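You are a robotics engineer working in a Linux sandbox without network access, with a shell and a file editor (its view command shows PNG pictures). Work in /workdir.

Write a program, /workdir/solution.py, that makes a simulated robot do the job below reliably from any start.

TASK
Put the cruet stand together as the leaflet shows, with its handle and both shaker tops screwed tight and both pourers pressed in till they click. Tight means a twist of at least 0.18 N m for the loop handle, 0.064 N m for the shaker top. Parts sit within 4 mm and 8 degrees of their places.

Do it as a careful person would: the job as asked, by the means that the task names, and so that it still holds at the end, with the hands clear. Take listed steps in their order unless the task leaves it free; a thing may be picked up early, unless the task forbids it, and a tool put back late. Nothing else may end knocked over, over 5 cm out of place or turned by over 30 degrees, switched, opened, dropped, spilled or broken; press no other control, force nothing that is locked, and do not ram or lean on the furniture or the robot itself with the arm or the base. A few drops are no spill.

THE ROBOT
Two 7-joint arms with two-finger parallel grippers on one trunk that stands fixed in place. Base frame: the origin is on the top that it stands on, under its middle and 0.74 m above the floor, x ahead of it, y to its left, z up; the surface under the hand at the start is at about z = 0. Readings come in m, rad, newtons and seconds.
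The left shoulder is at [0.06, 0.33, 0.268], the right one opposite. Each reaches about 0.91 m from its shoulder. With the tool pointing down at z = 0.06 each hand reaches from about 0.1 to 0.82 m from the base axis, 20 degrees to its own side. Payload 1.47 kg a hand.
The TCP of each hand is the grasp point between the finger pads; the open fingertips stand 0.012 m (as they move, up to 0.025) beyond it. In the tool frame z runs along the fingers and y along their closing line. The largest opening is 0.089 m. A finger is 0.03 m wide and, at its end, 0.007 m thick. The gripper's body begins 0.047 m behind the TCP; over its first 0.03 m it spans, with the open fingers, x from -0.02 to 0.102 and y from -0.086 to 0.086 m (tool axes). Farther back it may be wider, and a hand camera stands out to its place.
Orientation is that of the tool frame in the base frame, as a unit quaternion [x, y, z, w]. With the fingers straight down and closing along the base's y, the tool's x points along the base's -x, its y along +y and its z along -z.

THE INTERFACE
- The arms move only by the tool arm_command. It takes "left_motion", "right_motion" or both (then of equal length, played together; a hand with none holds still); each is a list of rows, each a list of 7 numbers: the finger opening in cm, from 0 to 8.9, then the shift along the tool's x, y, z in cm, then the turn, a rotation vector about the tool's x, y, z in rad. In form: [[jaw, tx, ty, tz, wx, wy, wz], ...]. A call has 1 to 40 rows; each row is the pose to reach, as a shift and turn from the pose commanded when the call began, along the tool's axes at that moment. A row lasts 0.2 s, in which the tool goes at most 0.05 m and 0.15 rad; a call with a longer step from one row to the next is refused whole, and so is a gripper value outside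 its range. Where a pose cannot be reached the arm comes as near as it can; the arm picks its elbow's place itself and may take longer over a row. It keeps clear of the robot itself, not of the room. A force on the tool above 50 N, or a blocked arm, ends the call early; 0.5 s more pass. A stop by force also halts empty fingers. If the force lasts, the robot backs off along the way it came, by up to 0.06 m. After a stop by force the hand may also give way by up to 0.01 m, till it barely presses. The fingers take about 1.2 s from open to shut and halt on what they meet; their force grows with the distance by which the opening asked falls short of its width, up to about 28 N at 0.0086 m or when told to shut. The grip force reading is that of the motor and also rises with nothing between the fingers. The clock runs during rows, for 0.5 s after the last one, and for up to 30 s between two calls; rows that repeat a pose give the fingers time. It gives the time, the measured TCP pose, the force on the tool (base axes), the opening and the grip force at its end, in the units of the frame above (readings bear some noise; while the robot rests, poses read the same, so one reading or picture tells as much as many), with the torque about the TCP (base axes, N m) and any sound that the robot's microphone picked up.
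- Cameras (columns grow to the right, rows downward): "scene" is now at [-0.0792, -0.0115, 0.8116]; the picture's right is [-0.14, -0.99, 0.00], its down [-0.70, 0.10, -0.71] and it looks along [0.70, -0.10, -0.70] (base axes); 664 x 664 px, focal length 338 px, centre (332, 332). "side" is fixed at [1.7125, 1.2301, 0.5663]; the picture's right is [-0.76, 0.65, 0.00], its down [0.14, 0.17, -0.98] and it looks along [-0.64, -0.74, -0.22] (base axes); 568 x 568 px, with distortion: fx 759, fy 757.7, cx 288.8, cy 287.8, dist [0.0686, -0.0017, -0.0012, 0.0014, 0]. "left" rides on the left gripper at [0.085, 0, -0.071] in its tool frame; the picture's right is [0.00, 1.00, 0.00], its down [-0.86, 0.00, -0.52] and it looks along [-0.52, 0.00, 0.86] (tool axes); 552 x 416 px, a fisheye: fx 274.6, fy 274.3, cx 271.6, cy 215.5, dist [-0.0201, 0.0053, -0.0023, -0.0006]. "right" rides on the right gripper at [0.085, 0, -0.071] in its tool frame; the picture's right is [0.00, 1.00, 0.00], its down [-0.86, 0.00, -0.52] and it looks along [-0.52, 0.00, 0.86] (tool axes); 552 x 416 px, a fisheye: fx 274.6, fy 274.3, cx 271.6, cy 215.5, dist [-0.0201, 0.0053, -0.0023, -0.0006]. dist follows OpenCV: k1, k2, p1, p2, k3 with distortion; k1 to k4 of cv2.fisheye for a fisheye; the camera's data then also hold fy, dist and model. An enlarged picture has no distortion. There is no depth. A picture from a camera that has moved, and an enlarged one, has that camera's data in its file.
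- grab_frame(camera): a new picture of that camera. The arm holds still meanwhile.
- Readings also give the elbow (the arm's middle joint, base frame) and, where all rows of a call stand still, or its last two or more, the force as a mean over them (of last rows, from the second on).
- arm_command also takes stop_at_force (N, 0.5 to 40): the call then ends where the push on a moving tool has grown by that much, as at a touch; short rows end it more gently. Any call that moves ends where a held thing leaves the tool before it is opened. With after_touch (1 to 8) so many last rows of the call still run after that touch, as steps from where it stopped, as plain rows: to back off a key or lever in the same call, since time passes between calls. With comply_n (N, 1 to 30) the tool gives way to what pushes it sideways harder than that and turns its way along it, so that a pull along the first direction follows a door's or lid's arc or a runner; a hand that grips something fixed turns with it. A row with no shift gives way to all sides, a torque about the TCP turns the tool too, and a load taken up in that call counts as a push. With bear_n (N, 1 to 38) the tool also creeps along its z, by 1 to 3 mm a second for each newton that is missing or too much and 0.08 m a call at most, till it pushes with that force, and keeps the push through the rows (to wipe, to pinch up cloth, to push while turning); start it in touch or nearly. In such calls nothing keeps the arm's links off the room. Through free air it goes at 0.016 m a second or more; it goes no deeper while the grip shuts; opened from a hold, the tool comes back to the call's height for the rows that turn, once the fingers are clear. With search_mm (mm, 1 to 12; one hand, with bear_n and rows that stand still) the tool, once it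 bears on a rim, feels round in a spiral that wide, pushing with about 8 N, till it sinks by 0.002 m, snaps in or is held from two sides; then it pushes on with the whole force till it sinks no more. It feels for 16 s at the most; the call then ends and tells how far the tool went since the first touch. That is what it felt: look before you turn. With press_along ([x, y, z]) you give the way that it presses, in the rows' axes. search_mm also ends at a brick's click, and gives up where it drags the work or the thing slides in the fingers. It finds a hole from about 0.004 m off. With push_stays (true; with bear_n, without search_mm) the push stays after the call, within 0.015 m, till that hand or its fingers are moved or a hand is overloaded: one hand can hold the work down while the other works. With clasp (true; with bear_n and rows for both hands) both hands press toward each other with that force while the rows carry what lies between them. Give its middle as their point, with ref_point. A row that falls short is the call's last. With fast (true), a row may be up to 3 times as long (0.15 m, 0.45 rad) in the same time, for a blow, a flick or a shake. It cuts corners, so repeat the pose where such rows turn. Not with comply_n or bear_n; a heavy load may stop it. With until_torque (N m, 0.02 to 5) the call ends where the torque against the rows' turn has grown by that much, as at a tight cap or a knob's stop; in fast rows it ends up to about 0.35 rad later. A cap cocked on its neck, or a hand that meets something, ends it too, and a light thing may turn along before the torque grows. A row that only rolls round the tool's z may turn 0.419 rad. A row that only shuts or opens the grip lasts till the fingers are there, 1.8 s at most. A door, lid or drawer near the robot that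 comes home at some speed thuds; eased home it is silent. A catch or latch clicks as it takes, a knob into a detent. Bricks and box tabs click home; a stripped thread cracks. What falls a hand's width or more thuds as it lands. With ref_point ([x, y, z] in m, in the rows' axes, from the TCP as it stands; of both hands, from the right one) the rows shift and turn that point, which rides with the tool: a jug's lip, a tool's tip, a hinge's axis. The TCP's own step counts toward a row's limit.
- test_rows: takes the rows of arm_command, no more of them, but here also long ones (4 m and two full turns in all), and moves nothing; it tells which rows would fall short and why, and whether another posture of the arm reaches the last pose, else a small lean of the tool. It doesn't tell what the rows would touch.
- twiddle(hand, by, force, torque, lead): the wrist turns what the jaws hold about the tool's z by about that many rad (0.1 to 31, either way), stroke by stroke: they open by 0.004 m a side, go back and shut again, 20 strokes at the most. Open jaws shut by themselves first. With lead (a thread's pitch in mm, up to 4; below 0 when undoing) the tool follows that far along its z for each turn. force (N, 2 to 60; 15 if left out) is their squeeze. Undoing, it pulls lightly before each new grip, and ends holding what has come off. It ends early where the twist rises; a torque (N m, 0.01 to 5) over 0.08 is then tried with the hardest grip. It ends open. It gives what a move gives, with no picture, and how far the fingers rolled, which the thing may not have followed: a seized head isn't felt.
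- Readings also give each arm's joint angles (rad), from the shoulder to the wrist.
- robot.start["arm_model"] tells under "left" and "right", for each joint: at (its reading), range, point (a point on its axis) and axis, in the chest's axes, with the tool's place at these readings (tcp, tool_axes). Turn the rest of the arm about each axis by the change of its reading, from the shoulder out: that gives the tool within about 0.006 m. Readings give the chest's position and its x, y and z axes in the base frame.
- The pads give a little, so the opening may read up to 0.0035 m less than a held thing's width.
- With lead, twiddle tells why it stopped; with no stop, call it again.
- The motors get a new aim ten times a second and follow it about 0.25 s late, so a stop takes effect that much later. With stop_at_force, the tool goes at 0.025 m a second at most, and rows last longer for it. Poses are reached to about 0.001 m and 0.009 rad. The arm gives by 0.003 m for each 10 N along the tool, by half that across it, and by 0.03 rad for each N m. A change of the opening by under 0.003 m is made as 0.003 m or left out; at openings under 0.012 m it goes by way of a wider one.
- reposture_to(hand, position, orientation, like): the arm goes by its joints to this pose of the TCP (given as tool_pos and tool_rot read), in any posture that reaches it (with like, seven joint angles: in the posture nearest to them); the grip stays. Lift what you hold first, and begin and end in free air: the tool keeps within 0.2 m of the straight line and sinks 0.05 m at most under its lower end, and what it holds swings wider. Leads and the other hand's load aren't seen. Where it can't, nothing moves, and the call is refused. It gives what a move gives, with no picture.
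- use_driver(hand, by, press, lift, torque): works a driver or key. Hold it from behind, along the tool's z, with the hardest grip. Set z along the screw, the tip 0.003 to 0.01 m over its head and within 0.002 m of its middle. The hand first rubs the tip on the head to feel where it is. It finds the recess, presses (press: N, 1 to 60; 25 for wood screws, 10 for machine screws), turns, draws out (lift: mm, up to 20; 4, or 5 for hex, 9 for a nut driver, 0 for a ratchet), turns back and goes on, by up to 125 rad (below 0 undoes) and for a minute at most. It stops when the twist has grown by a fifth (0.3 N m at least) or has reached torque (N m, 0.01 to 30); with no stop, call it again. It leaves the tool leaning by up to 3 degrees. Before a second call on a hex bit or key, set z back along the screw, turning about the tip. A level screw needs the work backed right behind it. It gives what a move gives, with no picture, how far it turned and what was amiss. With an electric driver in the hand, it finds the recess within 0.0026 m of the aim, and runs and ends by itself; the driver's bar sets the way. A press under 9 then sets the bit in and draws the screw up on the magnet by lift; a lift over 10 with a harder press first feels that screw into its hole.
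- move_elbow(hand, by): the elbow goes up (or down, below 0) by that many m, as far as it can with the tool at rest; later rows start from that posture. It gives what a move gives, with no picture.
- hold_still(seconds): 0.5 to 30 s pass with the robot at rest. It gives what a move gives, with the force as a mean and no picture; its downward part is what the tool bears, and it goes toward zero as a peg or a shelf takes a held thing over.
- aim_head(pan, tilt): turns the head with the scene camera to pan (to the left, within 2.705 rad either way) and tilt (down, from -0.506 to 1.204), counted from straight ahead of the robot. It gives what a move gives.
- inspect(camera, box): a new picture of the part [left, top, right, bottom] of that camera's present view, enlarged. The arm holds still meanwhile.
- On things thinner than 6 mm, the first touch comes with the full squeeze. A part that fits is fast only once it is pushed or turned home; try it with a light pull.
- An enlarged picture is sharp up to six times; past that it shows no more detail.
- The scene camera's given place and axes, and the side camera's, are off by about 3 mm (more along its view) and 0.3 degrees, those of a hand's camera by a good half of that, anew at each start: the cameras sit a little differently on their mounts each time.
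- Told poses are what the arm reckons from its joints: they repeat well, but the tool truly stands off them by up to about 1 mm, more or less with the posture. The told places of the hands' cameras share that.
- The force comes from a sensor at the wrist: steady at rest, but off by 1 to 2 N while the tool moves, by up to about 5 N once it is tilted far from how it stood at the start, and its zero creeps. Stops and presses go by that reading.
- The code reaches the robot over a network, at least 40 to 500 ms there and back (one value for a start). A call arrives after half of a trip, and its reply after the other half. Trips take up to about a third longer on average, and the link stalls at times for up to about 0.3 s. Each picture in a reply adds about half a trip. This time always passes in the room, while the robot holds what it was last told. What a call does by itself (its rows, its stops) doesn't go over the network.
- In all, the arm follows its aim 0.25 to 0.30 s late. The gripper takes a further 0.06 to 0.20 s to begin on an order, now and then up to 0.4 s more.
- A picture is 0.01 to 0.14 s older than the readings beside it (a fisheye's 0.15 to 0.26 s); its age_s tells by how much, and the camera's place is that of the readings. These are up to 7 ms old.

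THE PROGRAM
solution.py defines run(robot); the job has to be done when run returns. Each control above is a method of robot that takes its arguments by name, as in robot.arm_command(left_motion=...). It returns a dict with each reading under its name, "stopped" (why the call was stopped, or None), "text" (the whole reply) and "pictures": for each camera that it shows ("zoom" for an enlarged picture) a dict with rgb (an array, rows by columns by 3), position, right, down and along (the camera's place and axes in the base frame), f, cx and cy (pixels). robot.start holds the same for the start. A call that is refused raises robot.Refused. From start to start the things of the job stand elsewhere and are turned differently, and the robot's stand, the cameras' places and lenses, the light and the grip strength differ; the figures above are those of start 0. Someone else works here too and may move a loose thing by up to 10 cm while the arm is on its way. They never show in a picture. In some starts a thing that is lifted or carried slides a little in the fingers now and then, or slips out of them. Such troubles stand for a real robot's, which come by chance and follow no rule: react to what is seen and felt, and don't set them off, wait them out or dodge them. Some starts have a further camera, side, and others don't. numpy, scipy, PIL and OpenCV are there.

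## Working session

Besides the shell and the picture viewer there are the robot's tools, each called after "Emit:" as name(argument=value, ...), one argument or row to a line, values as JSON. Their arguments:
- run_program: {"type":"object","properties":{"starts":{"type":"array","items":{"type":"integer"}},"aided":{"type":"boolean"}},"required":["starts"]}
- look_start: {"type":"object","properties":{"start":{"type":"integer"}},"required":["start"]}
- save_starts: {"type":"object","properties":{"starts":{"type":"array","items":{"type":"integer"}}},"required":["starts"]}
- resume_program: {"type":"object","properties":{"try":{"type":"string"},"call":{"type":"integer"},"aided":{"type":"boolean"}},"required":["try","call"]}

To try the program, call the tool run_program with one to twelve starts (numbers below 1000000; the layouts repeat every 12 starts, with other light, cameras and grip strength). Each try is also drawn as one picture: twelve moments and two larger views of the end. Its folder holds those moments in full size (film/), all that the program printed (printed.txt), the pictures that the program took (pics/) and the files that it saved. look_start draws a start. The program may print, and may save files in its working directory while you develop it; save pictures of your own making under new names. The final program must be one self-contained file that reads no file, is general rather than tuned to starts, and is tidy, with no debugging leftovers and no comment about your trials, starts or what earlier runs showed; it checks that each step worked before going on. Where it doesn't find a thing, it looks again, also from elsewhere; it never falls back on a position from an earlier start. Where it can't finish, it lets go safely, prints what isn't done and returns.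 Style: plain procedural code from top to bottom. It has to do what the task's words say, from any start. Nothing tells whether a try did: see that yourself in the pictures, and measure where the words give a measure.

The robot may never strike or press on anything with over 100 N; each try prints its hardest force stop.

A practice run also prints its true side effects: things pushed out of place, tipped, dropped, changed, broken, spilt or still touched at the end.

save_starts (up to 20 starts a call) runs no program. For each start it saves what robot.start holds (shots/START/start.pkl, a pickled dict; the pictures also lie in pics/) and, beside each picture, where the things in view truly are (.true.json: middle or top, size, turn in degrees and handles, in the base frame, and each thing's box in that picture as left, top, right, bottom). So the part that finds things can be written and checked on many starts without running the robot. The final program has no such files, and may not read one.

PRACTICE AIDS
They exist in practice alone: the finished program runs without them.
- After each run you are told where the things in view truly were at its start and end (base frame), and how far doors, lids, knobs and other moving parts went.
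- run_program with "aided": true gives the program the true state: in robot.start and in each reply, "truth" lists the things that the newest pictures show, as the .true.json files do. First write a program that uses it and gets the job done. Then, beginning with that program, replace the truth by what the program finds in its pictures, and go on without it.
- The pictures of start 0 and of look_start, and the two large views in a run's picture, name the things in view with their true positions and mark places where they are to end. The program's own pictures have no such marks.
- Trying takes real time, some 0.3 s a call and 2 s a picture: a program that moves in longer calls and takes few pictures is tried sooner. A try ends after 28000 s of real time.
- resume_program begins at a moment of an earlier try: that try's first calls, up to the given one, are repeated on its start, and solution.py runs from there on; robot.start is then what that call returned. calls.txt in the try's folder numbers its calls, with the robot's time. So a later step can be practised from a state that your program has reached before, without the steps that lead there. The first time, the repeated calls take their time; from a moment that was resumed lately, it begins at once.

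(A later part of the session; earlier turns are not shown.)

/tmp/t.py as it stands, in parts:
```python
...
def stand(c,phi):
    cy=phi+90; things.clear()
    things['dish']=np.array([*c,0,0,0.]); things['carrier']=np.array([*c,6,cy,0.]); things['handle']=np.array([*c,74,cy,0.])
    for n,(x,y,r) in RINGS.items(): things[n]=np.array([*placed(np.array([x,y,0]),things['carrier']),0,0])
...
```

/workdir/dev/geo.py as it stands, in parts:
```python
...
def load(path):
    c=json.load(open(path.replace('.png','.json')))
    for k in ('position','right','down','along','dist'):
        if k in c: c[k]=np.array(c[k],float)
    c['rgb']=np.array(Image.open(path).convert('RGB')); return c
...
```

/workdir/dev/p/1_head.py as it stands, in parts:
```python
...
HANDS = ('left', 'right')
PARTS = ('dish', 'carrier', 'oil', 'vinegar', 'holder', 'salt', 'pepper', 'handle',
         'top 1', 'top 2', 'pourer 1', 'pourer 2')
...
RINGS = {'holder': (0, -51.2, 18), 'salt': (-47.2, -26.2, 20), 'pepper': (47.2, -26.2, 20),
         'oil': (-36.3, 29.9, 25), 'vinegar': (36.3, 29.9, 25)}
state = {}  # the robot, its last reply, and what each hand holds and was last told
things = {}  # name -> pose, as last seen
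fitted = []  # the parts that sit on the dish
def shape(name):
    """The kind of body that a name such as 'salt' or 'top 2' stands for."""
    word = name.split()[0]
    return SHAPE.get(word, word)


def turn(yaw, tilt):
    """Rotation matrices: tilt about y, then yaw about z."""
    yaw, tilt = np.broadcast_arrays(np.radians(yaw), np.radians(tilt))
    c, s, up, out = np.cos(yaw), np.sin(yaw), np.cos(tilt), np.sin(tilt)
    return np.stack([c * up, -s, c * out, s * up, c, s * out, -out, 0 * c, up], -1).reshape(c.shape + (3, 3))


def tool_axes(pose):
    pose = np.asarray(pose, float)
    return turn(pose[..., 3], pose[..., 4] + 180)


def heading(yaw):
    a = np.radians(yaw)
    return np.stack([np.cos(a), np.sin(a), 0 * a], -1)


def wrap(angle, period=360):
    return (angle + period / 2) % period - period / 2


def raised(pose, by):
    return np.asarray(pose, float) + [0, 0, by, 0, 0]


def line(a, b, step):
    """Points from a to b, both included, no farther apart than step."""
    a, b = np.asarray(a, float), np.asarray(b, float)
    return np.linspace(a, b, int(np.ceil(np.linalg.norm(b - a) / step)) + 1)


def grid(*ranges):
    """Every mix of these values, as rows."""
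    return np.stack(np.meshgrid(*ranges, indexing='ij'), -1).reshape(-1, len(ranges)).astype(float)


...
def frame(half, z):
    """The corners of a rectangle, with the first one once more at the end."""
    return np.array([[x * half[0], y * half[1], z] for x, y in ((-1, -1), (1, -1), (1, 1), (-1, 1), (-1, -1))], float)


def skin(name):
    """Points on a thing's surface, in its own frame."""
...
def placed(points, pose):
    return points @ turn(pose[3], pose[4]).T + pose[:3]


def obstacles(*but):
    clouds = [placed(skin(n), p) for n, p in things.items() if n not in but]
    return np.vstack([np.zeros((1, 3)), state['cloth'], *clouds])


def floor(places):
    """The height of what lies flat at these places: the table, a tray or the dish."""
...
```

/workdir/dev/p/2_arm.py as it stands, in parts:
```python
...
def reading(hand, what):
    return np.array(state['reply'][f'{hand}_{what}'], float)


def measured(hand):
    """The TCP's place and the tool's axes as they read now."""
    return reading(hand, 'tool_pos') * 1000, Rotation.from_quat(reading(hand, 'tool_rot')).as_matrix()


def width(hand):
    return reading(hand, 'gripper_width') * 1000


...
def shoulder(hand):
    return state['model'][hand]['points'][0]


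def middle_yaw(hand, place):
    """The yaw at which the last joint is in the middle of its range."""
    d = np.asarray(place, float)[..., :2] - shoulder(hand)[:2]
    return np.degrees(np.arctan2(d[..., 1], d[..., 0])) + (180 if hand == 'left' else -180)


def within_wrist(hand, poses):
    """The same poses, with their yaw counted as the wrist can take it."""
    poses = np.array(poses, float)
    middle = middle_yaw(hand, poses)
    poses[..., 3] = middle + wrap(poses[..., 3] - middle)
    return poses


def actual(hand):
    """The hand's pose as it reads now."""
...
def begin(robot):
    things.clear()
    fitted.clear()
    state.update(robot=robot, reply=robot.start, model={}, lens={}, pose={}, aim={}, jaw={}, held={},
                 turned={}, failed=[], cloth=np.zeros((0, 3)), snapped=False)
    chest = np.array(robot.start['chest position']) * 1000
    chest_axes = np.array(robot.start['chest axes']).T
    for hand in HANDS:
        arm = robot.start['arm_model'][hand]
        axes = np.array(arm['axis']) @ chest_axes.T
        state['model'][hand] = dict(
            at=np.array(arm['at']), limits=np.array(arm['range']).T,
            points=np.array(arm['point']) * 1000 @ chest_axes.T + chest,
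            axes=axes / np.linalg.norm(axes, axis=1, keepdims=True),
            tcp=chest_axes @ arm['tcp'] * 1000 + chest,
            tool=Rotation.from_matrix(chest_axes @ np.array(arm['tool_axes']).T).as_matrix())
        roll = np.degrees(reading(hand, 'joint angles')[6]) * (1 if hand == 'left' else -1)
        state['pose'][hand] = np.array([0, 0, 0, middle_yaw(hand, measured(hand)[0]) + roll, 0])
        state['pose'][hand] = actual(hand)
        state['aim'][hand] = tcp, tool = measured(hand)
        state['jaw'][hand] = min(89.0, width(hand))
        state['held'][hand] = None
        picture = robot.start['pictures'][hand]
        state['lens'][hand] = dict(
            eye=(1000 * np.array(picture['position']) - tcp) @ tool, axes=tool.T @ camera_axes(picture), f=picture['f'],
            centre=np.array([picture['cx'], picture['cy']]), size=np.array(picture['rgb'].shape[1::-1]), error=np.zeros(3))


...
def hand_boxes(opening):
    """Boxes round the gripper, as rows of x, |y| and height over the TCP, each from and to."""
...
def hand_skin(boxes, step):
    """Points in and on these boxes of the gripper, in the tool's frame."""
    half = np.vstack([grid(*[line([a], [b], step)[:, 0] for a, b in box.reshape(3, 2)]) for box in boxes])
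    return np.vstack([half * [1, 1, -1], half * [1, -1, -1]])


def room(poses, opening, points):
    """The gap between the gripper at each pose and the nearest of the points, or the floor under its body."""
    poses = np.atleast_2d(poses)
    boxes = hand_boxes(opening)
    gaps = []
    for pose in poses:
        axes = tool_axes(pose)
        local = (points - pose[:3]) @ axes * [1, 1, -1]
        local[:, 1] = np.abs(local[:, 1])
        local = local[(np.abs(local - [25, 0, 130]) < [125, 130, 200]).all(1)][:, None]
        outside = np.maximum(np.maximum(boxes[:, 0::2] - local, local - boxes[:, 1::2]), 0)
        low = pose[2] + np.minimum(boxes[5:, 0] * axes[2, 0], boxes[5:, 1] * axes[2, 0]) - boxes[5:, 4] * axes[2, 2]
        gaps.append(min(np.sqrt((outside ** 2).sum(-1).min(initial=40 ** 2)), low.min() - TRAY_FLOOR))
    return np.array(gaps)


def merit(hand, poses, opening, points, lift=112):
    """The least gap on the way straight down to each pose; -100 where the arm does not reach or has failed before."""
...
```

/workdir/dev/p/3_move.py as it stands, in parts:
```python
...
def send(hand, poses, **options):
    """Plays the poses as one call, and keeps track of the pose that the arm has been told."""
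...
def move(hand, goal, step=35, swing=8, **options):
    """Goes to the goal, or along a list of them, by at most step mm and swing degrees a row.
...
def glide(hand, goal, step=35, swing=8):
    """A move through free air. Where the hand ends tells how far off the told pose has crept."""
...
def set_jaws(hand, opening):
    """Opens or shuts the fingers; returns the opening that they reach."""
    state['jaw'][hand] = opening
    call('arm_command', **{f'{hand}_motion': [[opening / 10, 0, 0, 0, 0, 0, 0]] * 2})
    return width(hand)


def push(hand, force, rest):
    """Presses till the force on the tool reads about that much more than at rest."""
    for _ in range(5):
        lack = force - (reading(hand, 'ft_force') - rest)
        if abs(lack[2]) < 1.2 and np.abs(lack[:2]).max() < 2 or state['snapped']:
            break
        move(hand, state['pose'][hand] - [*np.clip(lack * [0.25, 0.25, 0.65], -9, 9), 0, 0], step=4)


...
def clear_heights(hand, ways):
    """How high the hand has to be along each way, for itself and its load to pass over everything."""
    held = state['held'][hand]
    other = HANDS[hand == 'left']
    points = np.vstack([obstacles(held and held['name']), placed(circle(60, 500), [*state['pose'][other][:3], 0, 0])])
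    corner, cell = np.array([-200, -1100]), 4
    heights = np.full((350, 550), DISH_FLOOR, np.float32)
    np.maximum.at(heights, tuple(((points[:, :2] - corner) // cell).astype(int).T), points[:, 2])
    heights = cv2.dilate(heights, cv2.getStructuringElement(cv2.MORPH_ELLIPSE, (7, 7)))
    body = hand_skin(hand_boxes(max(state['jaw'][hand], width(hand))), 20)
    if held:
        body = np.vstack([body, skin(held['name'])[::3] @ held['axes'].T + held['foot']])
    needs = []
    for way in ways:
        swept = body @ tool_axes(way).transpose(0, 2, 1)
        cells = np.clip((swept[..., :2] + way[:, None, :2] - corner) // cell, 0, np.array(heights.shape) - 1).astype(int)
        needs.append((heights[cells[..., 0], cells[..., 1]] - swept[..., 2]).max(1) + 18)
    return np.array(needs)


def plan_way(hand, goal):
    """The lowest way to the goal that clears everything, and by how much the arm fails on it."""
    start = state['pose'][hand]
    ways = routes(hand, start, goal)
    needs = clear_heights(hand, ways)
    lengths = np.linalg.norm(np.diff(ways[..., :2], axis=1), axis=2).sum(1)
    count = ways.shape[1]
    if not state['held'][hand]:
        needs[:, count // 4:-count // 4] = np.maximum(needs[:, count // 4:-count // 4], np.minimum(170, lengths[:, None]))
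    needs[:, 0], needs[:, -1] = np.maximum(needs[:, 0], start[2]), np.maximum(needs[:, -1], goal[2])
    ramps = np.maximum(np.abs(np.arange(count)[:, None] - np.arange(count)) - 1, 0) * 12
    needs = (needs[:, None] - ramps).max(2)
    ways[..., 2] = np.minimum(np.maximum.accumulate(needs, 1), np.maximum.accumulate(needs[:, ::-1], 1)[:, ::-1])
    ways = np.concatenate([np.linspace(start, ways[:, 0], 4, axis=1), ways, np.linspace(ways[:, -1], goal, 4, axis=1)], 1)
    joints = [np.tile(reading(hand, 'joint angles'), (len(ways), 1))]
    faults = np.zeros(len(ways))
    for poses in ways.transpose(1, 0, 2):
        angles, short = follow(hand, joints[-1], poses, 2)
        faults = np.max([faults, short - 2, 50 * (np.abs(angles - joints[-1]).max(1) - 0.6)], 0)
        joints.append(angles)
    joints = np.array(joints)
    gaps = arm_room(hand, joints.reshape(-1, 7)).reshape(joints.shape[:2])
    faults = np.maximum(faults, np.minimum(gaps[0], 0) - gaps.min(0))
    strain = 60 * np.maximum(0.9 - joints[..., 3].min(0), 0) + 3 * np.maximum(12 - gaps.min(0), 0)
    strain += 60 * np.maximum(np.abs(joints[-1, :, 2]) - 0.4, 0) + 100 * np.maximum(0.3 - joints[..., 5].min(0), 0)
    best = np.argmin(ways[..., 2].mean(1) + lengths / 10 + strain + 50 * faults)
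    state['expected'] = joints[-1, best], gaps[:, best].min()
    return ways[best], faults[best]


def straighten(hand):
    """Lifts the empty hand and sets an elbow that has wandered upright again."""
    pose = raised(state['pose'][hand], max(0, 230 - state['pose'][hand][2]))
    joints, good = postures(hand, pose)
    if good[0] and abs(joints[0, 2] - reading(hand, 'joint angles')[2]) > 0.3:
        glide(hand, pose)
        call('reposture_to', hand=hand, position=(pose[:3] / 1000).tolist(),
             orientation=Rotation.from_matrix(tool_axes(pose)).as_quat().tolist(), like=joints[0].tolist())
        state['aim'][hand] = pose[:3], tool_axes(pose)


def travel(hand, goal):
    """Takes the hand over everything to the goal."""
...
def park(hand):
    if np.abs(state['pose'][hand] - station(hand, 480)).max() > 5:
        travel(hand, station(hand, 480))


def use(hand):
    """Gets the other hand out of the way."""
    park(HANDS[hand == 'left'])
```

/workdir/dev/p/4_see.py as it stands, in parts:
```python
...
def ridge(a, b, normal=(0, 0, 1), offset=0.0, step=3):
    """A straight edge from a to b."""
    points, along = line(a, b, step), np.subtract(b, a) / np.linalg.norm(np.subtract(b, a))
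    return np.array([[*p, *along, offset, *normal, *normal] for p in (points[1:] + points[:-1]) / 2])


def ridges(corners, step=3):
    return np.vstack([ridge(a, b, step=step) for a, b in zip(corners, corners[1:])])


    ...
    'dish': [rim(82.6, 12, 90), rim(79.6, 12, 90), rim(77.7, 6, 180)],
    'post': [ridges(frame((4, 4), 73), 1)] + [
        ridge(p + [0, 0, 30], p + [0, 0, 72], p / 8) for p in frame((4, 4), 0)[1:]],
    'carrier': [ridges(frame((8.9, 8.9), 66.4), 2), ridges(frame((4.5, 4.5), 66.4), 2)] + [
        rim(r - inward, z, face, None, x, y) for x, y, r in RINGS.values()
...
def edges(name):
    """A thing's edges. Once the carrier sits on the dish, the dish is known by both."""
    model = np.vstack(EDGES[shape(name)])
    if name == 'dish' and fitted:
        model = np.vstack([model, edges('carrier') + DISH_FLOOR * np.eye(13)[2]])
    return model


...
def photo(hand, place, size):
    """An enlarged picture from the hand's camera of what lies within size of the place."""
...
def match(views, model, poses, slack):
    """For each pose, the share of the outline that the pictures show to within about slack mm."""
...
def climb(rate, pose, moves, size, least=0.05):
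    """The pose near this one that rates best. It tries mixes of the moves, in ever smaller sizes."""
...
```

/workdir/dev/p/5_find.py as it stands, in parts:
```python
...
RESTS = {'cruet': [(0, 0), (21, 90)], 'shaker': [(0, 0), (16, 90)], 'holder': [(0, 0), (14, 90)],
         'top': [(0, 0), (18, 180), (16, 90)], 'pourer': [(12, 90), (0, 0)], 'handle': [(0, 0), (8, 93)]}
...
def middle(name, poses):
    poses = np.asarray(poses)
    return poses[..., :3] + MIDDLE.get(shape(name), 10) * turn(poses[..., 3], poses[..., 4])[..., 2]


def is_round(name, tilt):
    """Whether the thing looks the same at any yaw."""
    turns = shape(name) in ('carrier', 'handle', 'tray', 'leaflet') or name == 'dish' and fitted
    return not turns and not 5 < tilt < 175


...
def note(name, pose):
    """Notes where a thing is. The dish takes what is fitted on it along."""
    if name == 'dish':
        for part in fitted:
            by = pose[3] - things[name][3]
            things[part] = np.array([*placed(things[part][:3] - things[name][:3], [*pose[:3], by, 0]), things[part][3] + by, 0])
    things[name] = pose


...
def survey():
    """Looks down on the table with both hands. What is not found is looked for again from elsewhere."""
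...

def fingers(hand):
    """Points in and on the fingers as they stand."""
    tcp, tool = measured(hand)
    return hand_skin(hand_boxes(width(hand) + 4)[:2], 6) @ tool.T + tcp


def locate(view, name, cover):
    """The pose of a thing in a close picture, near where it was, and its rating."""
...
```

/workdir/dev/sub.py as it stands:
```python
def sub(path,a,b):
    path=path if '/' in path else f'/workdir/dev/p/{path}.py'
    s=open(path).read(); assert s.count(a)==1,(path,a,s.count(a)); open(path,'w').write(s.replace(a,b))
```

```bash
cd /workdir; mkdir -p dev/old2; mv dev/p/5_task.py dev/p/6_run.py dev/p/4z_aided.py dev/old2/
python3 - <<'E'
exec(open('/workdir/dev/sub.py').read())
sub('3_move'," or state['snapped']:",":")
sub('3_move',"    state['expected'] = joints[-1, best], gaps[:, best].min()\n","")
sub('3_move',"max(0, 230 - state","max(0, 260 - state")
sub('3_move',"""    body = hand_skin(hand_boxes(max(state['jaw'][hand], width(hand))), 20)
    if held:
        body = np.vstack([body, skin(held['name'])[::3] @ held['axes'].T + held['foot']])
""","""    body = np.vstack([hand_skin(hand_boxes(max(state['jaw'][hand], width(hand))), 20), load(hand)[::3]])
""")
sub('2_arm',"""def room(poses""","""def load(hand):
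    \"\"\"Points on what the hand holds, in the tool's frame.\"\"\"
    held = state['held'][hand]
    return skin(held['name']) @ held['axes'].T + held['foot'] if held else np.zeros((0, 3))


def room(poses""")
sub('2_arm',"turned={}, failed=[]","turned=dict.fromkeys(PARTS, 0.0), failed=[]")
sub('4_see',"""    'post': [ridges(frame((4, 4), 73), 1)] + [
        ridge(p + [0, 0, 30], p + [0, 0, 72], p / 8) for p in frame((4, 4), 0)[1:]],
""","")
sub('5_find',"""    \"\"\"Notes where a thing is. The dish takes what is fitted on it along.\"\"\"
    if name == 'dish':
        for part in fitted:
            by = pose[3] - things[name][3]
            things[part] = np.array([*placed(things[part][:3] - things[name][:3], [*pose[:3], by, 0]), things[part][3] + by, 0])
    things[name] = pose
""","""    \"\"\"Notes where a thing is. It takes along what sits on it.\"\"\"
    old = things.get(name, pose)
    by = pose[3] - old[3]
    for part in things.keys() & PARTS:
        offset = things[part][:3] - old[:3]
        if offset[2] > 3 and np.linalg.norm(offset[:2]) < (75 if name == 'dish' else 8):
            things[part] = np.array([*placed(offset, [*pose[:3], by, 0]), things[part][3] + by, things[part][4]])
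    things[name] = pose
""")
sub('5_find',"""def fingers(hand):
    \"\"\"Points in and on the fingers as they stand.\"\"\"
    tcp, tool = measured(hand)
    return hand_skin(hand_boxes(width(hand) + 4)[:2], 6) @ tool.T + tcp


""","")
s=open('/workdir/dev/p/5_find.py').read()
s+='''

def look(hand, name):
    """Finds a thing exactly, in a close picture of where it should be. Returns the picture."""
    view = photo(hand, middle(name, things[name]), 110 if name in ('dish', 'carrier') else 68)
    tcp, tool = measured(hand)
    held = state['held'][hand]
    fingers = np.vstack([hand_skin(hand_boxes(width(hand) + 4)[:2], 6), load(hand)]) @ tool.T + tcp
    others = obstacles(name, held and held['name'], name == 'dish' and 'carrier')
    pose, rate = locate(view, name, np.vstack([others, fingers]))
    if rate < 0.3:
        raise RuntimeError(f'the {name} is not where it should be')
    note(name, pose)
    return view


def calibrate(hand):
    """Looks at the dish from three sides. The part of its place that turns with the hand is the camera's error."""
    use(hand)
    terms, places = [], []
    for yaw in middle_yaw(hand, things['dish']) + np.array([-110, 0, 110]):
        travel(hand, [*things['dish'][:2], 150, yaw, 0])
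        views = [look(hand, 'dish')]
        places += list(climb(lambda poses, step: match(views, edges('dish'), poses, step), things['dish'], np.eye(5)[:3], 2)[0][:3])
        terms += list(np.hstack([np.eye(3)[:, :2], -measured(hand)[1]]))
    fit = np.linalg.lstsq(terms, places, rcond=None)[0]
    if np.abs(terms @ fit - places).max() > 1.5:
        raise RuntimeError('the dish has moved between the pictures')
    state['lens'][hand]['error'] += fit[2:]
    things['dish'][:2] = fit[:2]
'''
open('/workdir/dev/p/5_find.py','w').write(s)
E
cat > dev/p/6_task.py <<'E'


# ---------------------------------------------------------------- taking and setting down

# Grips on a thing that stands: its width, the fingers' opening, the height of the TCP over its foot,
# and the pitches of the hand in the order of preference.
GRIP = {
    'dish': (9.5, 40, 75, [0]), 'carrier': (18, 40, 68, [0]), 'handle': (8, 40, 76, [0]),
    'holder': (28, 40, 63.7, [30, -30, 20, -20]), 'shaker': (32, 44, 63.7, [30, -30, 20, -20]),
    'top': (32, 44, 29.7, [30, -30]), 'cruet': (21, 34, 123, [0]), 'pourer': (24, 34, 32, [-45]),
}
# Grips on a thing that lies, from which a quarter turn stands it up: width, opening, the TCP's place along it, pitch.
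TIP = {'pourer': (24, 34, 32, 45), 'top': (32, 44, 26, 60), 'shaker': (32, 44, 45, 60), 'holder': (28, 40, 45, 60),
       'cruet': (42, 54, 66, 60), 'handle': (16, 60, 38, 60)}
# Grips on a thing that lies, from straight above: width, opening, places along it, and the pads' depth under its axis.
LIFTS = {
    'pourer': [(24, 32, (18, 11, 25, 5, 31), 3), (6, 14, (43, 48), 3), (14, 20, (-4, -8), 2.5),
               (24, 34, (18,), -1.3), (5, 14, (54,), 1)],
    'top': [(32, 42, (7, 0, 14), 5)], 'shaker': [(32, 42, (28, 18, 38), 5)], 'holder': [(28, 38, (28, 18, 38), 5)],
    'cruet': [(42, 52, (40, 28, 52), 5)], 'handle': [(16, 26, (32, 22), 4)],
}
# What each part sits on, how far over that thing's foot it is set, and how far it sinks past the rim to get there.
SEATS = {'carrier': ('dish', 6, 82), 'handle': ('dish', 78, 10), **dict.fromkeys(RINGS, ('dish', 6, 33)),
         'top 1': ('salt', 56, 5), 'top 2': ('pepper', 56, 5), 'pourer 1': ('vinegar', 99, 11), 'pourer 2': ('oil', 99, 11)}
SLIDE = 16  # how far a carried thing may have slid down in the fingers
AROUND = np.arange(0, 360, 10.0)


def seat_pose(name):
    base, height, _ = SEATS[name]
    x, y, _ = RINGS.get(name, (0, 0, 0))
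    return np.array([*placed(np.array([x, y, height]), things[base]), things[base][3] + 110 * (name == 'handle'), 0])


def seated(name):
    return name in SEATS and things[name][4] < 5 and np.linalg.norm(things[name][:3] - seat_pose(name)[:3]) < 9


def nearer_hand(name):
    return min(HANDS, key=lambda hand: np.linalg.norm(things[name][:2] - shoulder(hand)[:2]))


def sizes(name):
    """The width at which the thing is held as it rests now, and the opening for that."""
    return (TIP if things[name][4] > 45 else GRIP)[shape(name)][:2]


def grips(hand, name, pose, pitch):
    """The hand's poses that hold the thing, were it at this pose. If it does not stand, they can tip it up."""
    kind = shape(name)
    if pose[4] < 45:
        yaws = {'carrier': pose[3] + AROUND[::9], 'handle': pose[3] + AROUND[9::18]}.get(kind, AROUND)
        height, aside = pose[2] + GRIP[kind][2], -17.2 * (kind == 'pourer')
    else:
        aside, pitch = TIP[kind][2:]
        height = floor(middle(name, pose)) + heading(pitch) @ [24.5, 15, 0] + 1.3
        yaws, aside = ([pose[3]], aside) if pose[4] < 135 else (AROUND, 13.7)
    return within_wrist(hand, [[*(pose[:2] + aside * heading(yaw)[:2]), height, yaw, pitch] for yaw in yaws])


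def best(hand, poses, opening, points):
    """The pose with the most room, and that room. Among roomy poses the wrist's middle is preferred."""
    gaps = merit(hand, poses, opening, points)
    i = np.argmax(np.minimum(gaps, 12) - np.abs(poses[:, 3] - middle_yaw(hand, poses)) / 100 - np.arange(len(poses)) / 1000)
    return poses[i], gaps[i]


def grasp(hand, name, options, fit=None):
    """Looks at the thing twice from close by, and shuts the fingers on it at the best of options(pose)."""
    size, opening = fit or sizes(name)
    shown = SEATS[name][0] if seated(name) else name
    use(hand)
    grip, gap = best(hand, options(things[name]), opening, obstacles(name))
    if gap < 0.5:
        raise RuntimeError(f'there is no room to take the {name}')
    # A standing loop shows its yaw only when it is seen face on.
    aside = np.copysign(90, middle_yaw(hand, grip) - grip[3]) * (shown == 'handle' and things[name][4] < 45)
    state['jaw'][hand] = state['opening'] = opening
    travel(hand, grip + [0, 0, 60, aside, 0])
    for turned, height in ((aside, 55), (0, 35)):
        look(hand, shown)
        poses = options(things[name])
        grip = poses[np.argmin(np.linalg.norm(poses - grip, axis=1))]
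        glide(hand, [grip + [0, 0, 55, turned, 0], grip + [0, 0, height, turned, 0]])
    state['rest'] = reading(hand, 'ft_force'), reading(hand, 'ft_torque')
    move(hand, grip, step=6, stop_at_force=6)
    if actual(hand)[2] > grip[2] + 2 or not -4 < set_jaws(hand, 0) - size < 2.5:
        state['failed'].append(grip)
        raise RuntimeError(f'the fingers did not get hold of the {name}')


def hold(hand, name):
    """Notes how the hand holds the thing, which the fingers have set in their middle."""
    pose, grip = things[name], state['pose'][hand]
    tool = tool_axes(grip)
    state['held'][hand] = dict(name=name, origin=grip, foot=(pose[:3] - measured(hand)[0]) @ tool * [1, 0, 1],
                               axes=tool.T @ turn(grip[3] if is_round(name, pose[4]) else pose[3], pose[4]))


def carried(hand, pose):
    """The pose of what the hand holds, were the hand at this pose."""
    held, tool = state['held'][hand], tool_axes(pose)
    axes = tool @ held['axes']
    yaw = np.degrees(np.arctan2(-axes[0, 1], axes[1, 1]))
    tilt = np.degrees(np.arctan2(axes[:, 2] @ heading(yaw), axes[2, 2]))
    return np.array([*(pose[:3] + tool @ held['foot']), yaw + 180 * (tilt < -45), abs(tilt)])


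def carrying_to(hand, place, yaw, pitch):
    """The hand's pose, at this yaw and pitch, that brings the foot of what it holds to the place."""
    foot = tool_axes([0, 0, 0, yaw, pitch]) @ state['held'][hand]['foot']
    return np.array([*(np.asarray(place)[:3] - foot), yaw, pitch])


def lower(hand, goal, clear):
    """Goes down to the goal, feeling its way for the last clear mm. Returns how far over the goal it is stopped."""
    glide(hand, raised(goal, clear))
    move(hand, raised(goal, -3), step=3, stop_at_force=5)
    return actual(hand)[2] - goal[2]


def release(hand):
    state['held'][hand] = None
    set_jaws(hand, state['opening'])
    glide(hand, raised(actual(hand), 60), step=15)


def let_go(hand):
    """After a mishap: puts back what the hand still holds, opens it and lifts it clear."""
    held = state['held'][hand]
    if held and width(hand) > 1:
        if not held.get('returned'):
            held['returned'] = True
            travel(hand, raised(held['origin'], 25))
        move(hand, [*state['pose'][hand][:2], held['origin'][2] - 3, *state['pose'][hand][3:]], step=3, stop_at_force=5)
    state['held'][hand] = None
    if state['jaw'][hand] == 0:
        set_jaws(hand, state['opening'])
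    if state['pose'][hand][2] < 220:
        move(hand, raised(actual(hand), 60), step=5, stop_at_force=8)


# ---------------------------------------------------------------- things that lie

def put_down(hand, pitch):
    """Sets what the hand holds down in the open, with the hand at this pitch, and so that it can be taken again."""
    name = state['held'][hand]['name']
    points = obstacles(name)
    homes = np.array([things[n] for n in things if shape(n) in ('tray', 'dish')])
    spots = grid(homes[:, 0].mean() + np.arange(-90, 91, 15), np.arange(homes[:, 1].min() - 120, homes[:, 1].max() + 121, 15))
    far = np.linalg.norm(spots - [500, 0.75 * shoulder(hand)[1]], axis=1)
    spot = spots[np.argmax(np.minimum(cKDTree(points[:, :2]).query(spots)[0], 70) - far / 30)]
    body = np.vstack([load(hand), hand_skin(hand_boxes(width(hand))[:1], 8)])
    plans = []
    for goal in within_wrist(hand, [[*spot, 0, yaw, pitch] for yaw in AROUND[::2]]):
        goal[:2] += spot - middle(name, carried(hand, goal))[:2]
        goal[2] = floor(spot) - (body @ tool_axes(goal)[2]).min()
        pose = carried(hand, goal)
        height, pose[4] = min(RESTS[shape(name)], key=lambda rest: abs(rest[1] - pose[4]))
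        pose[2] = floor(spot) + height
        gap = merit(hand, goal, state['opening'], points)[0]
        if pose[4] > 45:
            gap = min(gap, merit(hand, grips(hand, name, pose, 0), TIP[shape(name)][1], points)[0])
        plans.append((min(gap, 15) - abs(goal[3] - state['pose'][hand][3]) / 100, goal, pose))
    _, goal, pose = max(plans, key=lambda plan: plan[0])
    travel(hand, raised(goal, 30))
    lower(hand, goal, SLIDE)
    things[name] = pose
    release(hand)
    look(hand, name)


def lay_out(hand, name):
    """Moves a thing that lies in a tight place into the open."""
    def options(pose, places, depth):
        return within_wrist(hand, [[*(placed(np.array([0, 0, along]), pose) + [0, 0, 24.3 - depth]), pose[3] + flip, 0]
                                   for along in places for flip in (0, 180)])
    lifts = LIFTS[shape(name)]
    gaps = [min(2.5, best(hand, options(things[name], *where), opening, obstacles(name))[1]) for _, opening, *where in lifts]
    size, opening, *where = lifts[np.argmax(gaps)]
    grasp(hand, name, lambda pose: options(pose, *where), (size, opening))
    hold(hand, name)
    put_down(hand, 0)


def make_ready(hand, name):
    """Stands a fallen part up. A pourer is only laid so that it can be tipped up on its way."""
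    for _ in range(2):
        pose, points = things[name], obstacles(name)
        if 45 < pose[4] < 135:
            leans = cKDTree(points).query(placed(skin(name), pose))[0].min() < 3 or abs(pose[4] - 90) > 5
            if leans or best(hand, grips(hand, name, pose, 0), sizes(name)[1], points)[1] < 3:
                lay_out(hand, name)
        if pose[4] < 45 or shape(name) == 'pourer':
            return
        grasp(hand, name, lambda pose: grips(hand, name, pose, 0))
        hold(hand, name)
        put_down(hand, state['pose'][hand][4] - 90)


# ---------------------------------------------------------------- the stand as a whole

def turn_stand(hand, by):
    """Lifts the stand just off the table by its handle, and turns it."""
    def options(pose):
        poses = grips(hand, 'handle', pose, 0)
        return poses[[np.argmin(np.abs(poses[:, 3] + by / 2 - middle_yaw(hand, pose)))]]
    grasp(hand, 'handle', options)
    start = state['pose'][hand]
    move(hand, raised(start, 9), step=3)
    stopped = move(hand, start + [0, 0, 9, by, 0], swing=6, until_torque=0.15)
    end = np.array([*start[:3], state['pose'][hand][3], 0])
    move(hand, raised(end, -3), step=2, stop_at_force=16)
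    note('dish', things['dish'] + end - start)
    release(hand)
    look(hand, 'dish')
    if stopped:
        raise RuntimeError('the stand did not turn freely')


def present(hand, rate, enough):
    """Turns the stand, if need be, till rate() finds enough room for the work at hand."""
    rates, kept = [], dict(things)
    for by in sorted(range(-160, 181, 20), key=abs):
        note('dish', things['dish'] + [0, 0, 0, by, 0])
        rates.append((min(rate(), enough), -abs(by), by))
        things.update(kept)
        if rates[-1][0] >= enough or 'handle' not in fitted:
            break
    by = max(rates)[2]
    parts = int(np.ceil(abs(by) / 120))
    for _ in range(parts):
        turn_stand(hand, by / parts)


def plan_setting(hand, name):
    """The hand's pose that sets the part in its seat, at a pitch at which it can be taken too, and the room."""
    _, opening, _, pitches = GRIP[shape(name)]
    points = obstacles(name, SEATS[name][0])
    plans = []
    for pitch in pitches:
        goal, gap = best(hand, grips(hand, name, seat_pose(name), pitch), opening, points[points[:, 2] > 40])
        if gap > 0:
            gap = min(gap, best(hand, grips(hand, name, things[name], pitch), sizes(name)[1], obstacles(name))[1] + 3)
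        plans.append((min(gap, 6), -len(plans), goal))
        if gap >= 6:
            break
    gap, _, goal = max(plans)
    return goal, gap


def feel_for_seat(hand):
    """Bears straight down with what the hand holds, and feels round till it sinks in."""
    down = -measured(hand)[1][2]
    send(hand, [state['pose'][hand]] * 2, bear_n=8, search_mm=4, press_along=down.tolist())
    state['pose'][hand], state['aim'][hand] = actual(hand), measured(hand)


def deliver(hand, name, yaw, pitch):
    """Carries the part over its seat, looks at that seat once more, and lowers the part into it."""
    base, _, entry = SEATS[name]
    hold(hand, name)
    travel(hand, carrying_to(hand, raised(seat_pose(name), entry + 24), yaw, pitch))
    look(hand, base)
    goal = carrying_to(hand, seat_pose(name), yaw, pitch)
    if lower(hand, goal, entry + SLIDE) > min(entry / 2, SLIDE):
        feel_for_seat(hand)
    if actual(hand)[2] - goal[2] > SLIDE:
        raise RuntimeError(f'the {name} does not go into its seat')
    things[name] = np.array([*seat_pose(name)[:3], carried(hand, goal)[3], 0])
    release(hand)
    look(hand, name)
    if not seated(name):
        raise RuntimeError(f'the {name} is not in its seat')


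def insert(name):
    """Sets a part loosely in its seat, unless it is there already."""
    if not seated(name):
        hand = nearer_hand(name)
        make_ready(hand, name)
        present(hand, lambda: plan_setting(hand, name)[1], 5)
        goal, gap = plan_setting(hand, name)
        if gap < 0.5:
            raise RuntimeError(f'there is no room to set the {name}')
        grasp(hand, name, lambda pose: grips(hand, name, pose, goal[4]))
        deliver(hand, name, *goal[3:])


def hand_at_stand():
    """The hand that has worked last."""
    return min(HANDS, key=lambda hand: np.linalg.norm(state['pose'][hand][:2] - things['dish'][:2]))


# ---------------------------------------------------------------- the steps

def square_up(hand):
    """Takes the dish's square post anew till the opening shows that the pads lie on its faces."""
    way = 1
    for _ in range(6):
        before = width(hand)
        off = np.degrees(np.arcsin(np.clip((before / 8.1) ** 2 - 1, 0, 1))) / 2
        if off < 3:
            return
        set_jaws(hand, 24)
        glide(hand, state['pose'][hand] + [0, 0, 0, way * off, 0])
        if set_jaws(hand, 0) > before + 0.2:
            way = -way
    raise RuntimeError('the fingers do not lie square on the post')


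def place_dish():
    """Sets the dish where both hands can work on it, with its post at a known yaw."""
    hand = nearer_hand('dish')
    points = obstacles('dish')
    spots = grid(np.arange(470, 561, 10), np.arange(-200, 201, 10), [0])
    free = cKDTree(points[points[:, 2] < 30, :2]).query(spots[:, :2])[0]
    spot = spots[np.argmin(np.linalg.norm(spots - [500, 10, 0], axis=1) + 10 * np.maximum(0, 112 - free))]
    grasp(hand, 'dish', lambda pose: grips(hand, 'dish', pose, 0)[::9])
    square_up(hand)
    hold(hand, 'dish')
    goal = carrying_to(hand, spot, state['pose'][hand][3] + wrap(10 - state['pose'][hand][3], 90), 0)
    travel(hand, raised(goal, 24))
    if lower(hand, goal, SLIDE) > SLIDE - 2:
        raise RuntimeError('the dish does not come down on the table')
    things['dish'] = np.array([*spot, 190, 0])
    release(hand)
    look(hand, 'dish')
    state['site'] = things['dish'][:2].copy()


def fit_carrier():
    if not seated('carrier'):
        # The post's yaw holds only as long as nothing has moved or touched the dish.
        if np.linalg.norm(things['dish'][:2] - state.pop('site', np.inf)) > 8:
            place_dish()
            del state['site']
        hand = nearer_hand('carrier')

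        def options(pose):
            poses = grips(hand, 'carrier', pose, 0)
            return poses[np.abs(poses[:, 3] + wrap(things['dish'][3] - pose[3]) - middle_yaw(hand, things['dish'])) < 140]
        grasp(hand, 'carrier', options)
        deliver(hand, 'carrier', state['pose'][hand][3] + wrap(things['dish'][3] - things['carrier'][3]), 0)
    things['dish'][3] = things['carrier'][3]
    fitted.append('carrier')


def tighten_handle(hand, force):
    """Turns the handle on in small steps and returns the twist. A loop that is nearly in line is brought into line."""
    push(hand, [0, 0, force], state['rest'][0])
    most = 0
    for _ in range(12):
        send(hand, state['pose'][hand] - [0, 0, 0, 3, 0])
        twist = (reading(hand, 'ft_torque') - state['rest'][1])[2]
        most = max(most, twist)
        if most > 0.28 and not (twist == most < 0.5 and 4 < wrap(state['pose'][hand][3] - things['dish'][3], 180) < 20):
            break
    return most


def fit_handle():
    insert('handle')
    hand = hand_at_stand()
    grasp(hand, 'handle', lambda pose: grips(hand, 'handle', pose, 0))
    goal, last = state['pose'][hand].copy(), middle_yaw(hand, things['dish']) - 90
    force = twist = 0
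    for _ in range(16):
        move(hand, [*goal[:2], goal[2] - 2, *state['pose'][hand][3:]])
        goal[2:4] = goal[2] - (state['pose'][hand][3] - last) / 360, last
        stopped = move(hand, raised(goal, -2), until_torque=0.1)
        if stopped:
            force = min(force + 5, 20)
            twist = tighten_handle(hand, force)
        things['handle'][2:4] = max(74, goal[2] - GRIP['handle'][2]), actual(hand)[3] + 90
        if twist > 0.25:
            break
        if not stopped:
            move(hand, goal)
            set_jaws(hand, 68)
            glide(hand, goal + [0, 0, 0, 180, 0], swing=23)
            set_jaws(hand, 0)
    else:
        raise RuntimeError('the handle does not come tight')
    yaw = things['handle'][3]
    set_jaws(hand, 14)
    release(hand)
    look(hand, 'dish')
    things['handle'][2:4] = 74, yaw
    fitted.append('handle')


def fill_ring(name):
    insert(name)
    fitted.append(name)


def stroke_range(hand, name):
    """The widest run of poses, counter-clockwise, through which the hand can turn a top on its shaker."""
    runs = [[]]
    for pitch in GRIP['top'][3]:
        poses = grips(hand, name, raised(seat_pose(name), -4), pitch)
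        poses = poses[np.argsort(poses[:, 3])]
        runs.append([])
        for pose, gap in zip(poses, merit(hand, poses, 40, obstacles(name, SEATS[name][0]), lift=14)):
            runs[-1].append(pose) if gap > 2.5 else runs.append([])
    return np.array(max(runs, key=len))


def fit_top(name):
    """Screws a top down. The push keeps the shaker from turning along till the twist is about twice what is asked."""
    insert(name)
    hand = hand_at_stand()
    present(hand, lambda: len(stroke_range(hand, name)), 9)
    run = stroke_range(hand, name)
    if len(run) < 4:
        raise RuntimeError(f'there is no room to turn the {name}')
    grasp(hand, name, lambda pose: np.array([[*pose[:2], pose[2] + GRIP['top'][2], *grip[3:]] for grip in run]))
    entry, first, last = state['pose'][hand], run[-1, 3], run[0, 3]
    tight, limit = False, state['turned'][name] + 1400
    while not tight and state['turned'][name] < limit:
        start, press = state['pose'][hand], 8 if state['turned'][name] < 1000 else 12
        move(hand, raised(start, -press))
        stopped = move(hand, [*start[:2], start[2] - press, last, start[4]], until_torque=0.09)
        stroke = start[3] - actual(hand)[3]
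        state['turned'][name] += max(stroke, 10)
        tight = stopped and state['turned'][name] > (600 if stroke < 50 else 900)
        if not stopped:
            move(hand, raised(state['pose'][hand], press))
        things[name][2] = seat_pose(name)[2] - min(6, state['turned'][name] / 130)
        set_jaws(hand, 40)
        glide(hand, [*entry[:2], things[name][2] + GRIP['top'][2] + 2, first, entry[4]])
        set_jaws(hand, 0)
    goal = state['pose'][hand]
    push(hand, [0, 0, 13], state['rest'][0])
    move(hand, [*state['pose'][hand][:3], min(entry[3], first - 30), entry[4]], swing=4)
    move(hand, raised(actual(hand), -1))
    set_jaws(hand, 40)
    glide(hand, [*goal[:3], *entry[3:]])
    release(hand)
    look(hand, name)
    if not tight:
        raise RuntimeError(f'the {name} does not come tight')
    fitted.append(name)


def fit_pourer(name):
    """Sets a pourer in its cruet's neck, and presses on its collar, with the spout between the fingers, till it clicks."""
    state['snapped'] = False
    insert(name)
    hand, cruet = hand_at_stand(), SEATS[name][0]

    def plan():
        poses = within_wrist(hand, [[*raised(things[name], 50)[:3], yaw, 0] for yaw in AROUND])
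        return best(hand, poses, 12, obstacles(name, cruet))
    present(hand, lambda: plan()[1], 5)
    goal, gap = plan()
    if gap < 0.5:
        raise RuntimeError(f'there is no room to press the {name}')
    use(hand)
    state['jaw'][hand] = 12
    travel(hand, raised(goal, 55))
    look(hand, cruet)
    goal[:2] = things[cruet][:2]
    rest = reading(hand, 'ft_force')
    if abs(lower(hand, raised(goal, -4), 45) - 4) > 4:
        raise RuntimeError(f'the fingers did not come down on the collar of the {name}')
    for force in (10, 17, 24, 31, 38):
        if not state['snapped']:
            push(hand, [0, 0, force], rest)
    move(hand, raised(actual(hand), 10))
    glide(hand, raised(goal, 55))
    look(hand, name)
    if not state['snapped']:
        raise RuntimeError(f'the {name} did not click')
    fitted.append(name)
E
cat > dev/p/7_run.py <<'E'


STEPS = [
    ('setting out the dish', place_dish), *[('checking the cameras', calibrate, hand) for hand in HANDS],
    ('fitting the carrier', fit_carrier), ('screwing on the handle', fit_handle),
    *[(f'setting in the {name}', fill_ring, name) for name in ('holder', 'pepper', 'salt')],
    *[(f'screwing on {name}', fit_top, name) for name in ('top 1', 'top 2')],
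    *[(f'setting in the {name}', fill_ring, name) for name in ('oil', 'vinegar')],
    *[(f'pressing in {name}', fit_pourer, name) for name in ('pourer 1', 'pourer 2')],
]


def attempt(step, *args):
    """Runs a step and tells whether it worked. After a mishap the hands let go, and everything is looked for afresh."""
    state['failed'].clear()
    for mishaps in range(6):
        try:
            if mishaps or not things:
                for hand in HANDS:
                    let_go(hand)
                survey()
            step(*args)
            return True
        except (RuntimeError, state['robot'].Refused) as mishap:
            print(f'Mishap: {mishap}.')
    return False


def run(robot):
    begin(robot)
    left = list(STEPS)
    while left and attempt(*left[0][1:]):
        del left[0]
    for hand in HANDS * 2:
        try:
            let_go(hand)
            park(hand)
        except (RuntimeError, robot.Refused) as mishap:
            print(f'Mishap: {mishap}.')
    print(f'Not done: {"; ".join(step[0] for step in left)}.' if left else 'The cruet stand is together.')
E
cat > dev/p/8_dev.py <<'E'


# ---- development logger
import sys, re, pickle, time, traceback
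NAMES={'cruet stand dish':'dish','ring carrier':'carrier','oil cruet':'oil','vinegar cruet':'vinegar','salt shaker':'salt','pepper shaker':'pepper','toothpick holder':'holder','loop handle':'handle','pourer':'pourer','shaker top':'top'}
DEV=dict(n=0,calls=0,truth=[],pic=None,views=[])
def LOG(*a):
    with open('log.txt','a') as f: print(*a,file=f)
def R1(p): return np.round(np.array(p,float),1).tolist()
def true_poses(truth):
    out=[]
    for t in truth:
        n=NAMES.get(t['name'])
        if not n: continue
        c=np.array(t['centre'])*1000; L=t['size'][2]*1000
        p=np.array([*(c-turn(t['yaw'],t['tilt'])@[0,0,L/2]),t['yaw'],t['tilt']])
        if t['tilt']<10: p=np.array([c[0],c[1],t['foot_top_z'][0]*1000,t['yaw'],t['tilt']])
        if n=='handle' and t['tilt']<10: p[3]+=90
        if n=='carrier': p[:3]+=turn(t['yaw'],0)@[0,8.55,0]
        out.append((n,p,c))
    return out
def versus(name,pose,truth):
    k=name.split()[0]; lying=pose[4]>45; half={'pourer':27,'top':9,'salt':30.5,'pepper':30.5,'holder':34,'handle':48,'oil':55,'vinegar':55}.get(k,0)
    c=pose[:3]+turn(pose[3],pose[4])[:,2]*half*lying
    cand=[((c-(cc if lying else p[:3])),p) for n,p,cc in true_poses(truth) if n==k]
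    if not cand: return ''
    d,p=min(cand,key=lambda a:np.linalg.norm(a[0])); return f'ERR {R1(d)} true yaw {p[3]:.0f} tilt {p[4]:.0f}'
def pack(pic): return {k:(cv2.imencode('.png',v)[1] if k=='rgb' else v) for k,v in pic.items()}
def stash(tag,**more):
    DEV['n']+=1
    pickle.dump(dict(things={k:v.copy() for k,v in things.items()},fitted=list(fitted),state={k:v for k,v in state.items() if k not in('robot','reply')},
        reply={k:v for k,v in state['reply'].items() if k!='pictures'},calls=DEV['calls'],**more),open(f'{tag}{DEV["n"]:03d}.pkl','wb'))
    return DEV['n']
_call=call
def call(control,**args):
    r=_call(control,**args); DEV['calls']+=1
    if control=='inspect':
        DEV['truth']=r.get('truth',[]); DEV['pic']=r['pictures']['zoom']; DEV['views']=DEV['views'][-23:]+[dict(pic=DEV['pic'],truth=DEV['truth'],hand=args['camera'])]
    if control in('arm_command','reposture_to'):
        h=args.get('hand') or ('left' if 'left_motion' in args else 'right')
        extra=[l for l in r['text'].split('\n') if not re.match(r'(time|left|right|chest|head|truth)',l)]
        extra=[re.sub(r'; the commanded pose.*','',e).replace('the force on the tool changed by as much as was asked','TOUCH').replace('the torque grew by the amount asked','TORQUE') for e in extra]
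        f=sys._getframe(1); names=[]
        while f and len(names)<3:
            if f.f_code.co_name not in('send','move','glide'): names.append(f.f_code.co_name)
            f=f.f_back
        p=actual(h); p[3]=wrap(p[3])
        LOG(f"#{DEV['calls']} {r['time']:.0f} {'<'.join(names[:2])} {h[0]} {R1(p)} F{r[h+'_ft_force']} T{r[h+'_ft_torque'][2]} w{r[h+'_gripper_width']*1000:.1f}",*([R1(r[h+'_joint angles'])] if names[0] in('travel','straighten') else []),*[e[:400] for e in extra])
    return r
_locate=locate
def locate(view,name,cover):
    pose,rate=_locate(view,name,cover)
    n=stash('k',pic=pack(DEV['pic']),name=name,truth=DEV['truth'],eye=view['eye'],found=(pose,rate),cover=cover.astype(np.float16))
    LOG(f'   LOOK k{n:03d} {name} {R1(pose)} rate {rate:.2f} moved {np.linalg.norm(pose[:2]-things[name][:2]):.1f}',versus(name,pose,DEV['truth']))
    return pose,rate
_identify=identify
def identify(views):
    t=time.process_time(); n=stash('s',views=[dict(v,pic=pack(v['pic'])) for v in DEV['views']]); missing=_identify(views)
    truth=[t_ for v in DEV['views'] for t_ in v['truth']]
    LOG(f'   SURVEY s{n:03d} missing {missing} {time.process_time()-t:.0f} s')
    for k,p in things.items(): LOG('      ',k,R1(p),versus(k,p,truth))
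    return missing
_search=search
def search(views,name):
    pose,rate=_search(views,name); LOG(f'      search {name} {rate:.2f}'); return pose,rate
_best=best
def best(hand,poses,opening,points):
    p,g=_best(hand,poses,opening,points)
    if sys._getframe(1).f_code.co_name=='grasp': LOG('   GRASP',hand,R1(p),'gap',round(g,1),'opening',opening)
    return p,g
_lower=lower
def lower(hand,goal,clear):
    s=_lower(hand,goal,clear); LOG('   LOWER short',round(s,1)); return s
_attempt=attempt
def attempt(step,*args):
    n=stash('a'); LOG(f'== STEP {step.__name__} {args} a{n:03d} after call {DEV["calls"]}'); ok=_attempt(step,*args)
    if step.__name__=='calibrate': LOG('   CAL',R1(state['lens'][args[0]]['error']))
    return ok
_print=print
def print(*a,**k):
    _print(*a,**k)
    if 'file' not in k: LOG('!!',*a)
E
cat > dev/build.sh <<'E'
cd /workdir; cat dev/p/1_head.py dev/p/2_arm.py dev/p/3_move.py dev/p/4_see.py dev/p/5_find.py dev/p/6_task.py dev/p/7_run.py > solution.py
for f in "$@"; do cat dev/p/$f.py >> solution.py; done; python3 -m py_compile solution.py
E
bash dev/build.sh 8_dev; python3 -c "import pyflakes" 2>&1; python3 -c "
import solution" && echo ok; wc -l solution.py
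```

```text
Traceback (most recent call last):
  File "<string>", line 1, in <module>
    import pyflakes
ModuleNotFoundError: No module named 'pyflakes'
ok
1500 solution.py
```

```bash
cd /workdir; python3 - <<'E'
exec(open('/workdir/dev/sub.py').read())
sub('6_task',"""    send(hand, [state['pose'][hand]] * 2, bear_n=8, search_mm=4, press_along=down.tolist())
""","""    call('arm_command', **{f'{hand}_motion': [[0] * 7] * 2}, bear_n=8, search_mm=4, press_along=down.tolist())
""")
sub('6_task',"""    things[name] = np.array([*seat_pose(name)[:3], carried(hand, goal)[3], 0])
    release(hand)
    look(hand, name)
    if not seated(name):
        raise RuntimeError(f'the {name} is not in its seat')
""","""    things[name] = pose = np.array([*seat_pose(name)[:3], carried(hand, goal)[3], 0])
    release(hand)
    look(hand, name)
    if not seated(name):
        raise RuntimeError(f'the {name} is not in its seat')
    if entry < SLIDE:  # a stud or a neck centres a part better than a picture shows it
        things[name] = pose
""")
sub('6_task',"""    glide(hand, [*goal[:3], *entry[3:]])
    release(hand)
    look(hand, name)
""","""    glide(hand, [*goal[:3], *entry[3:]])
    release(hand)
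    look(hand, SEATS[name][0])
""")
E
bash dev/build.sh 8_dev
```

```text
(no output)
```

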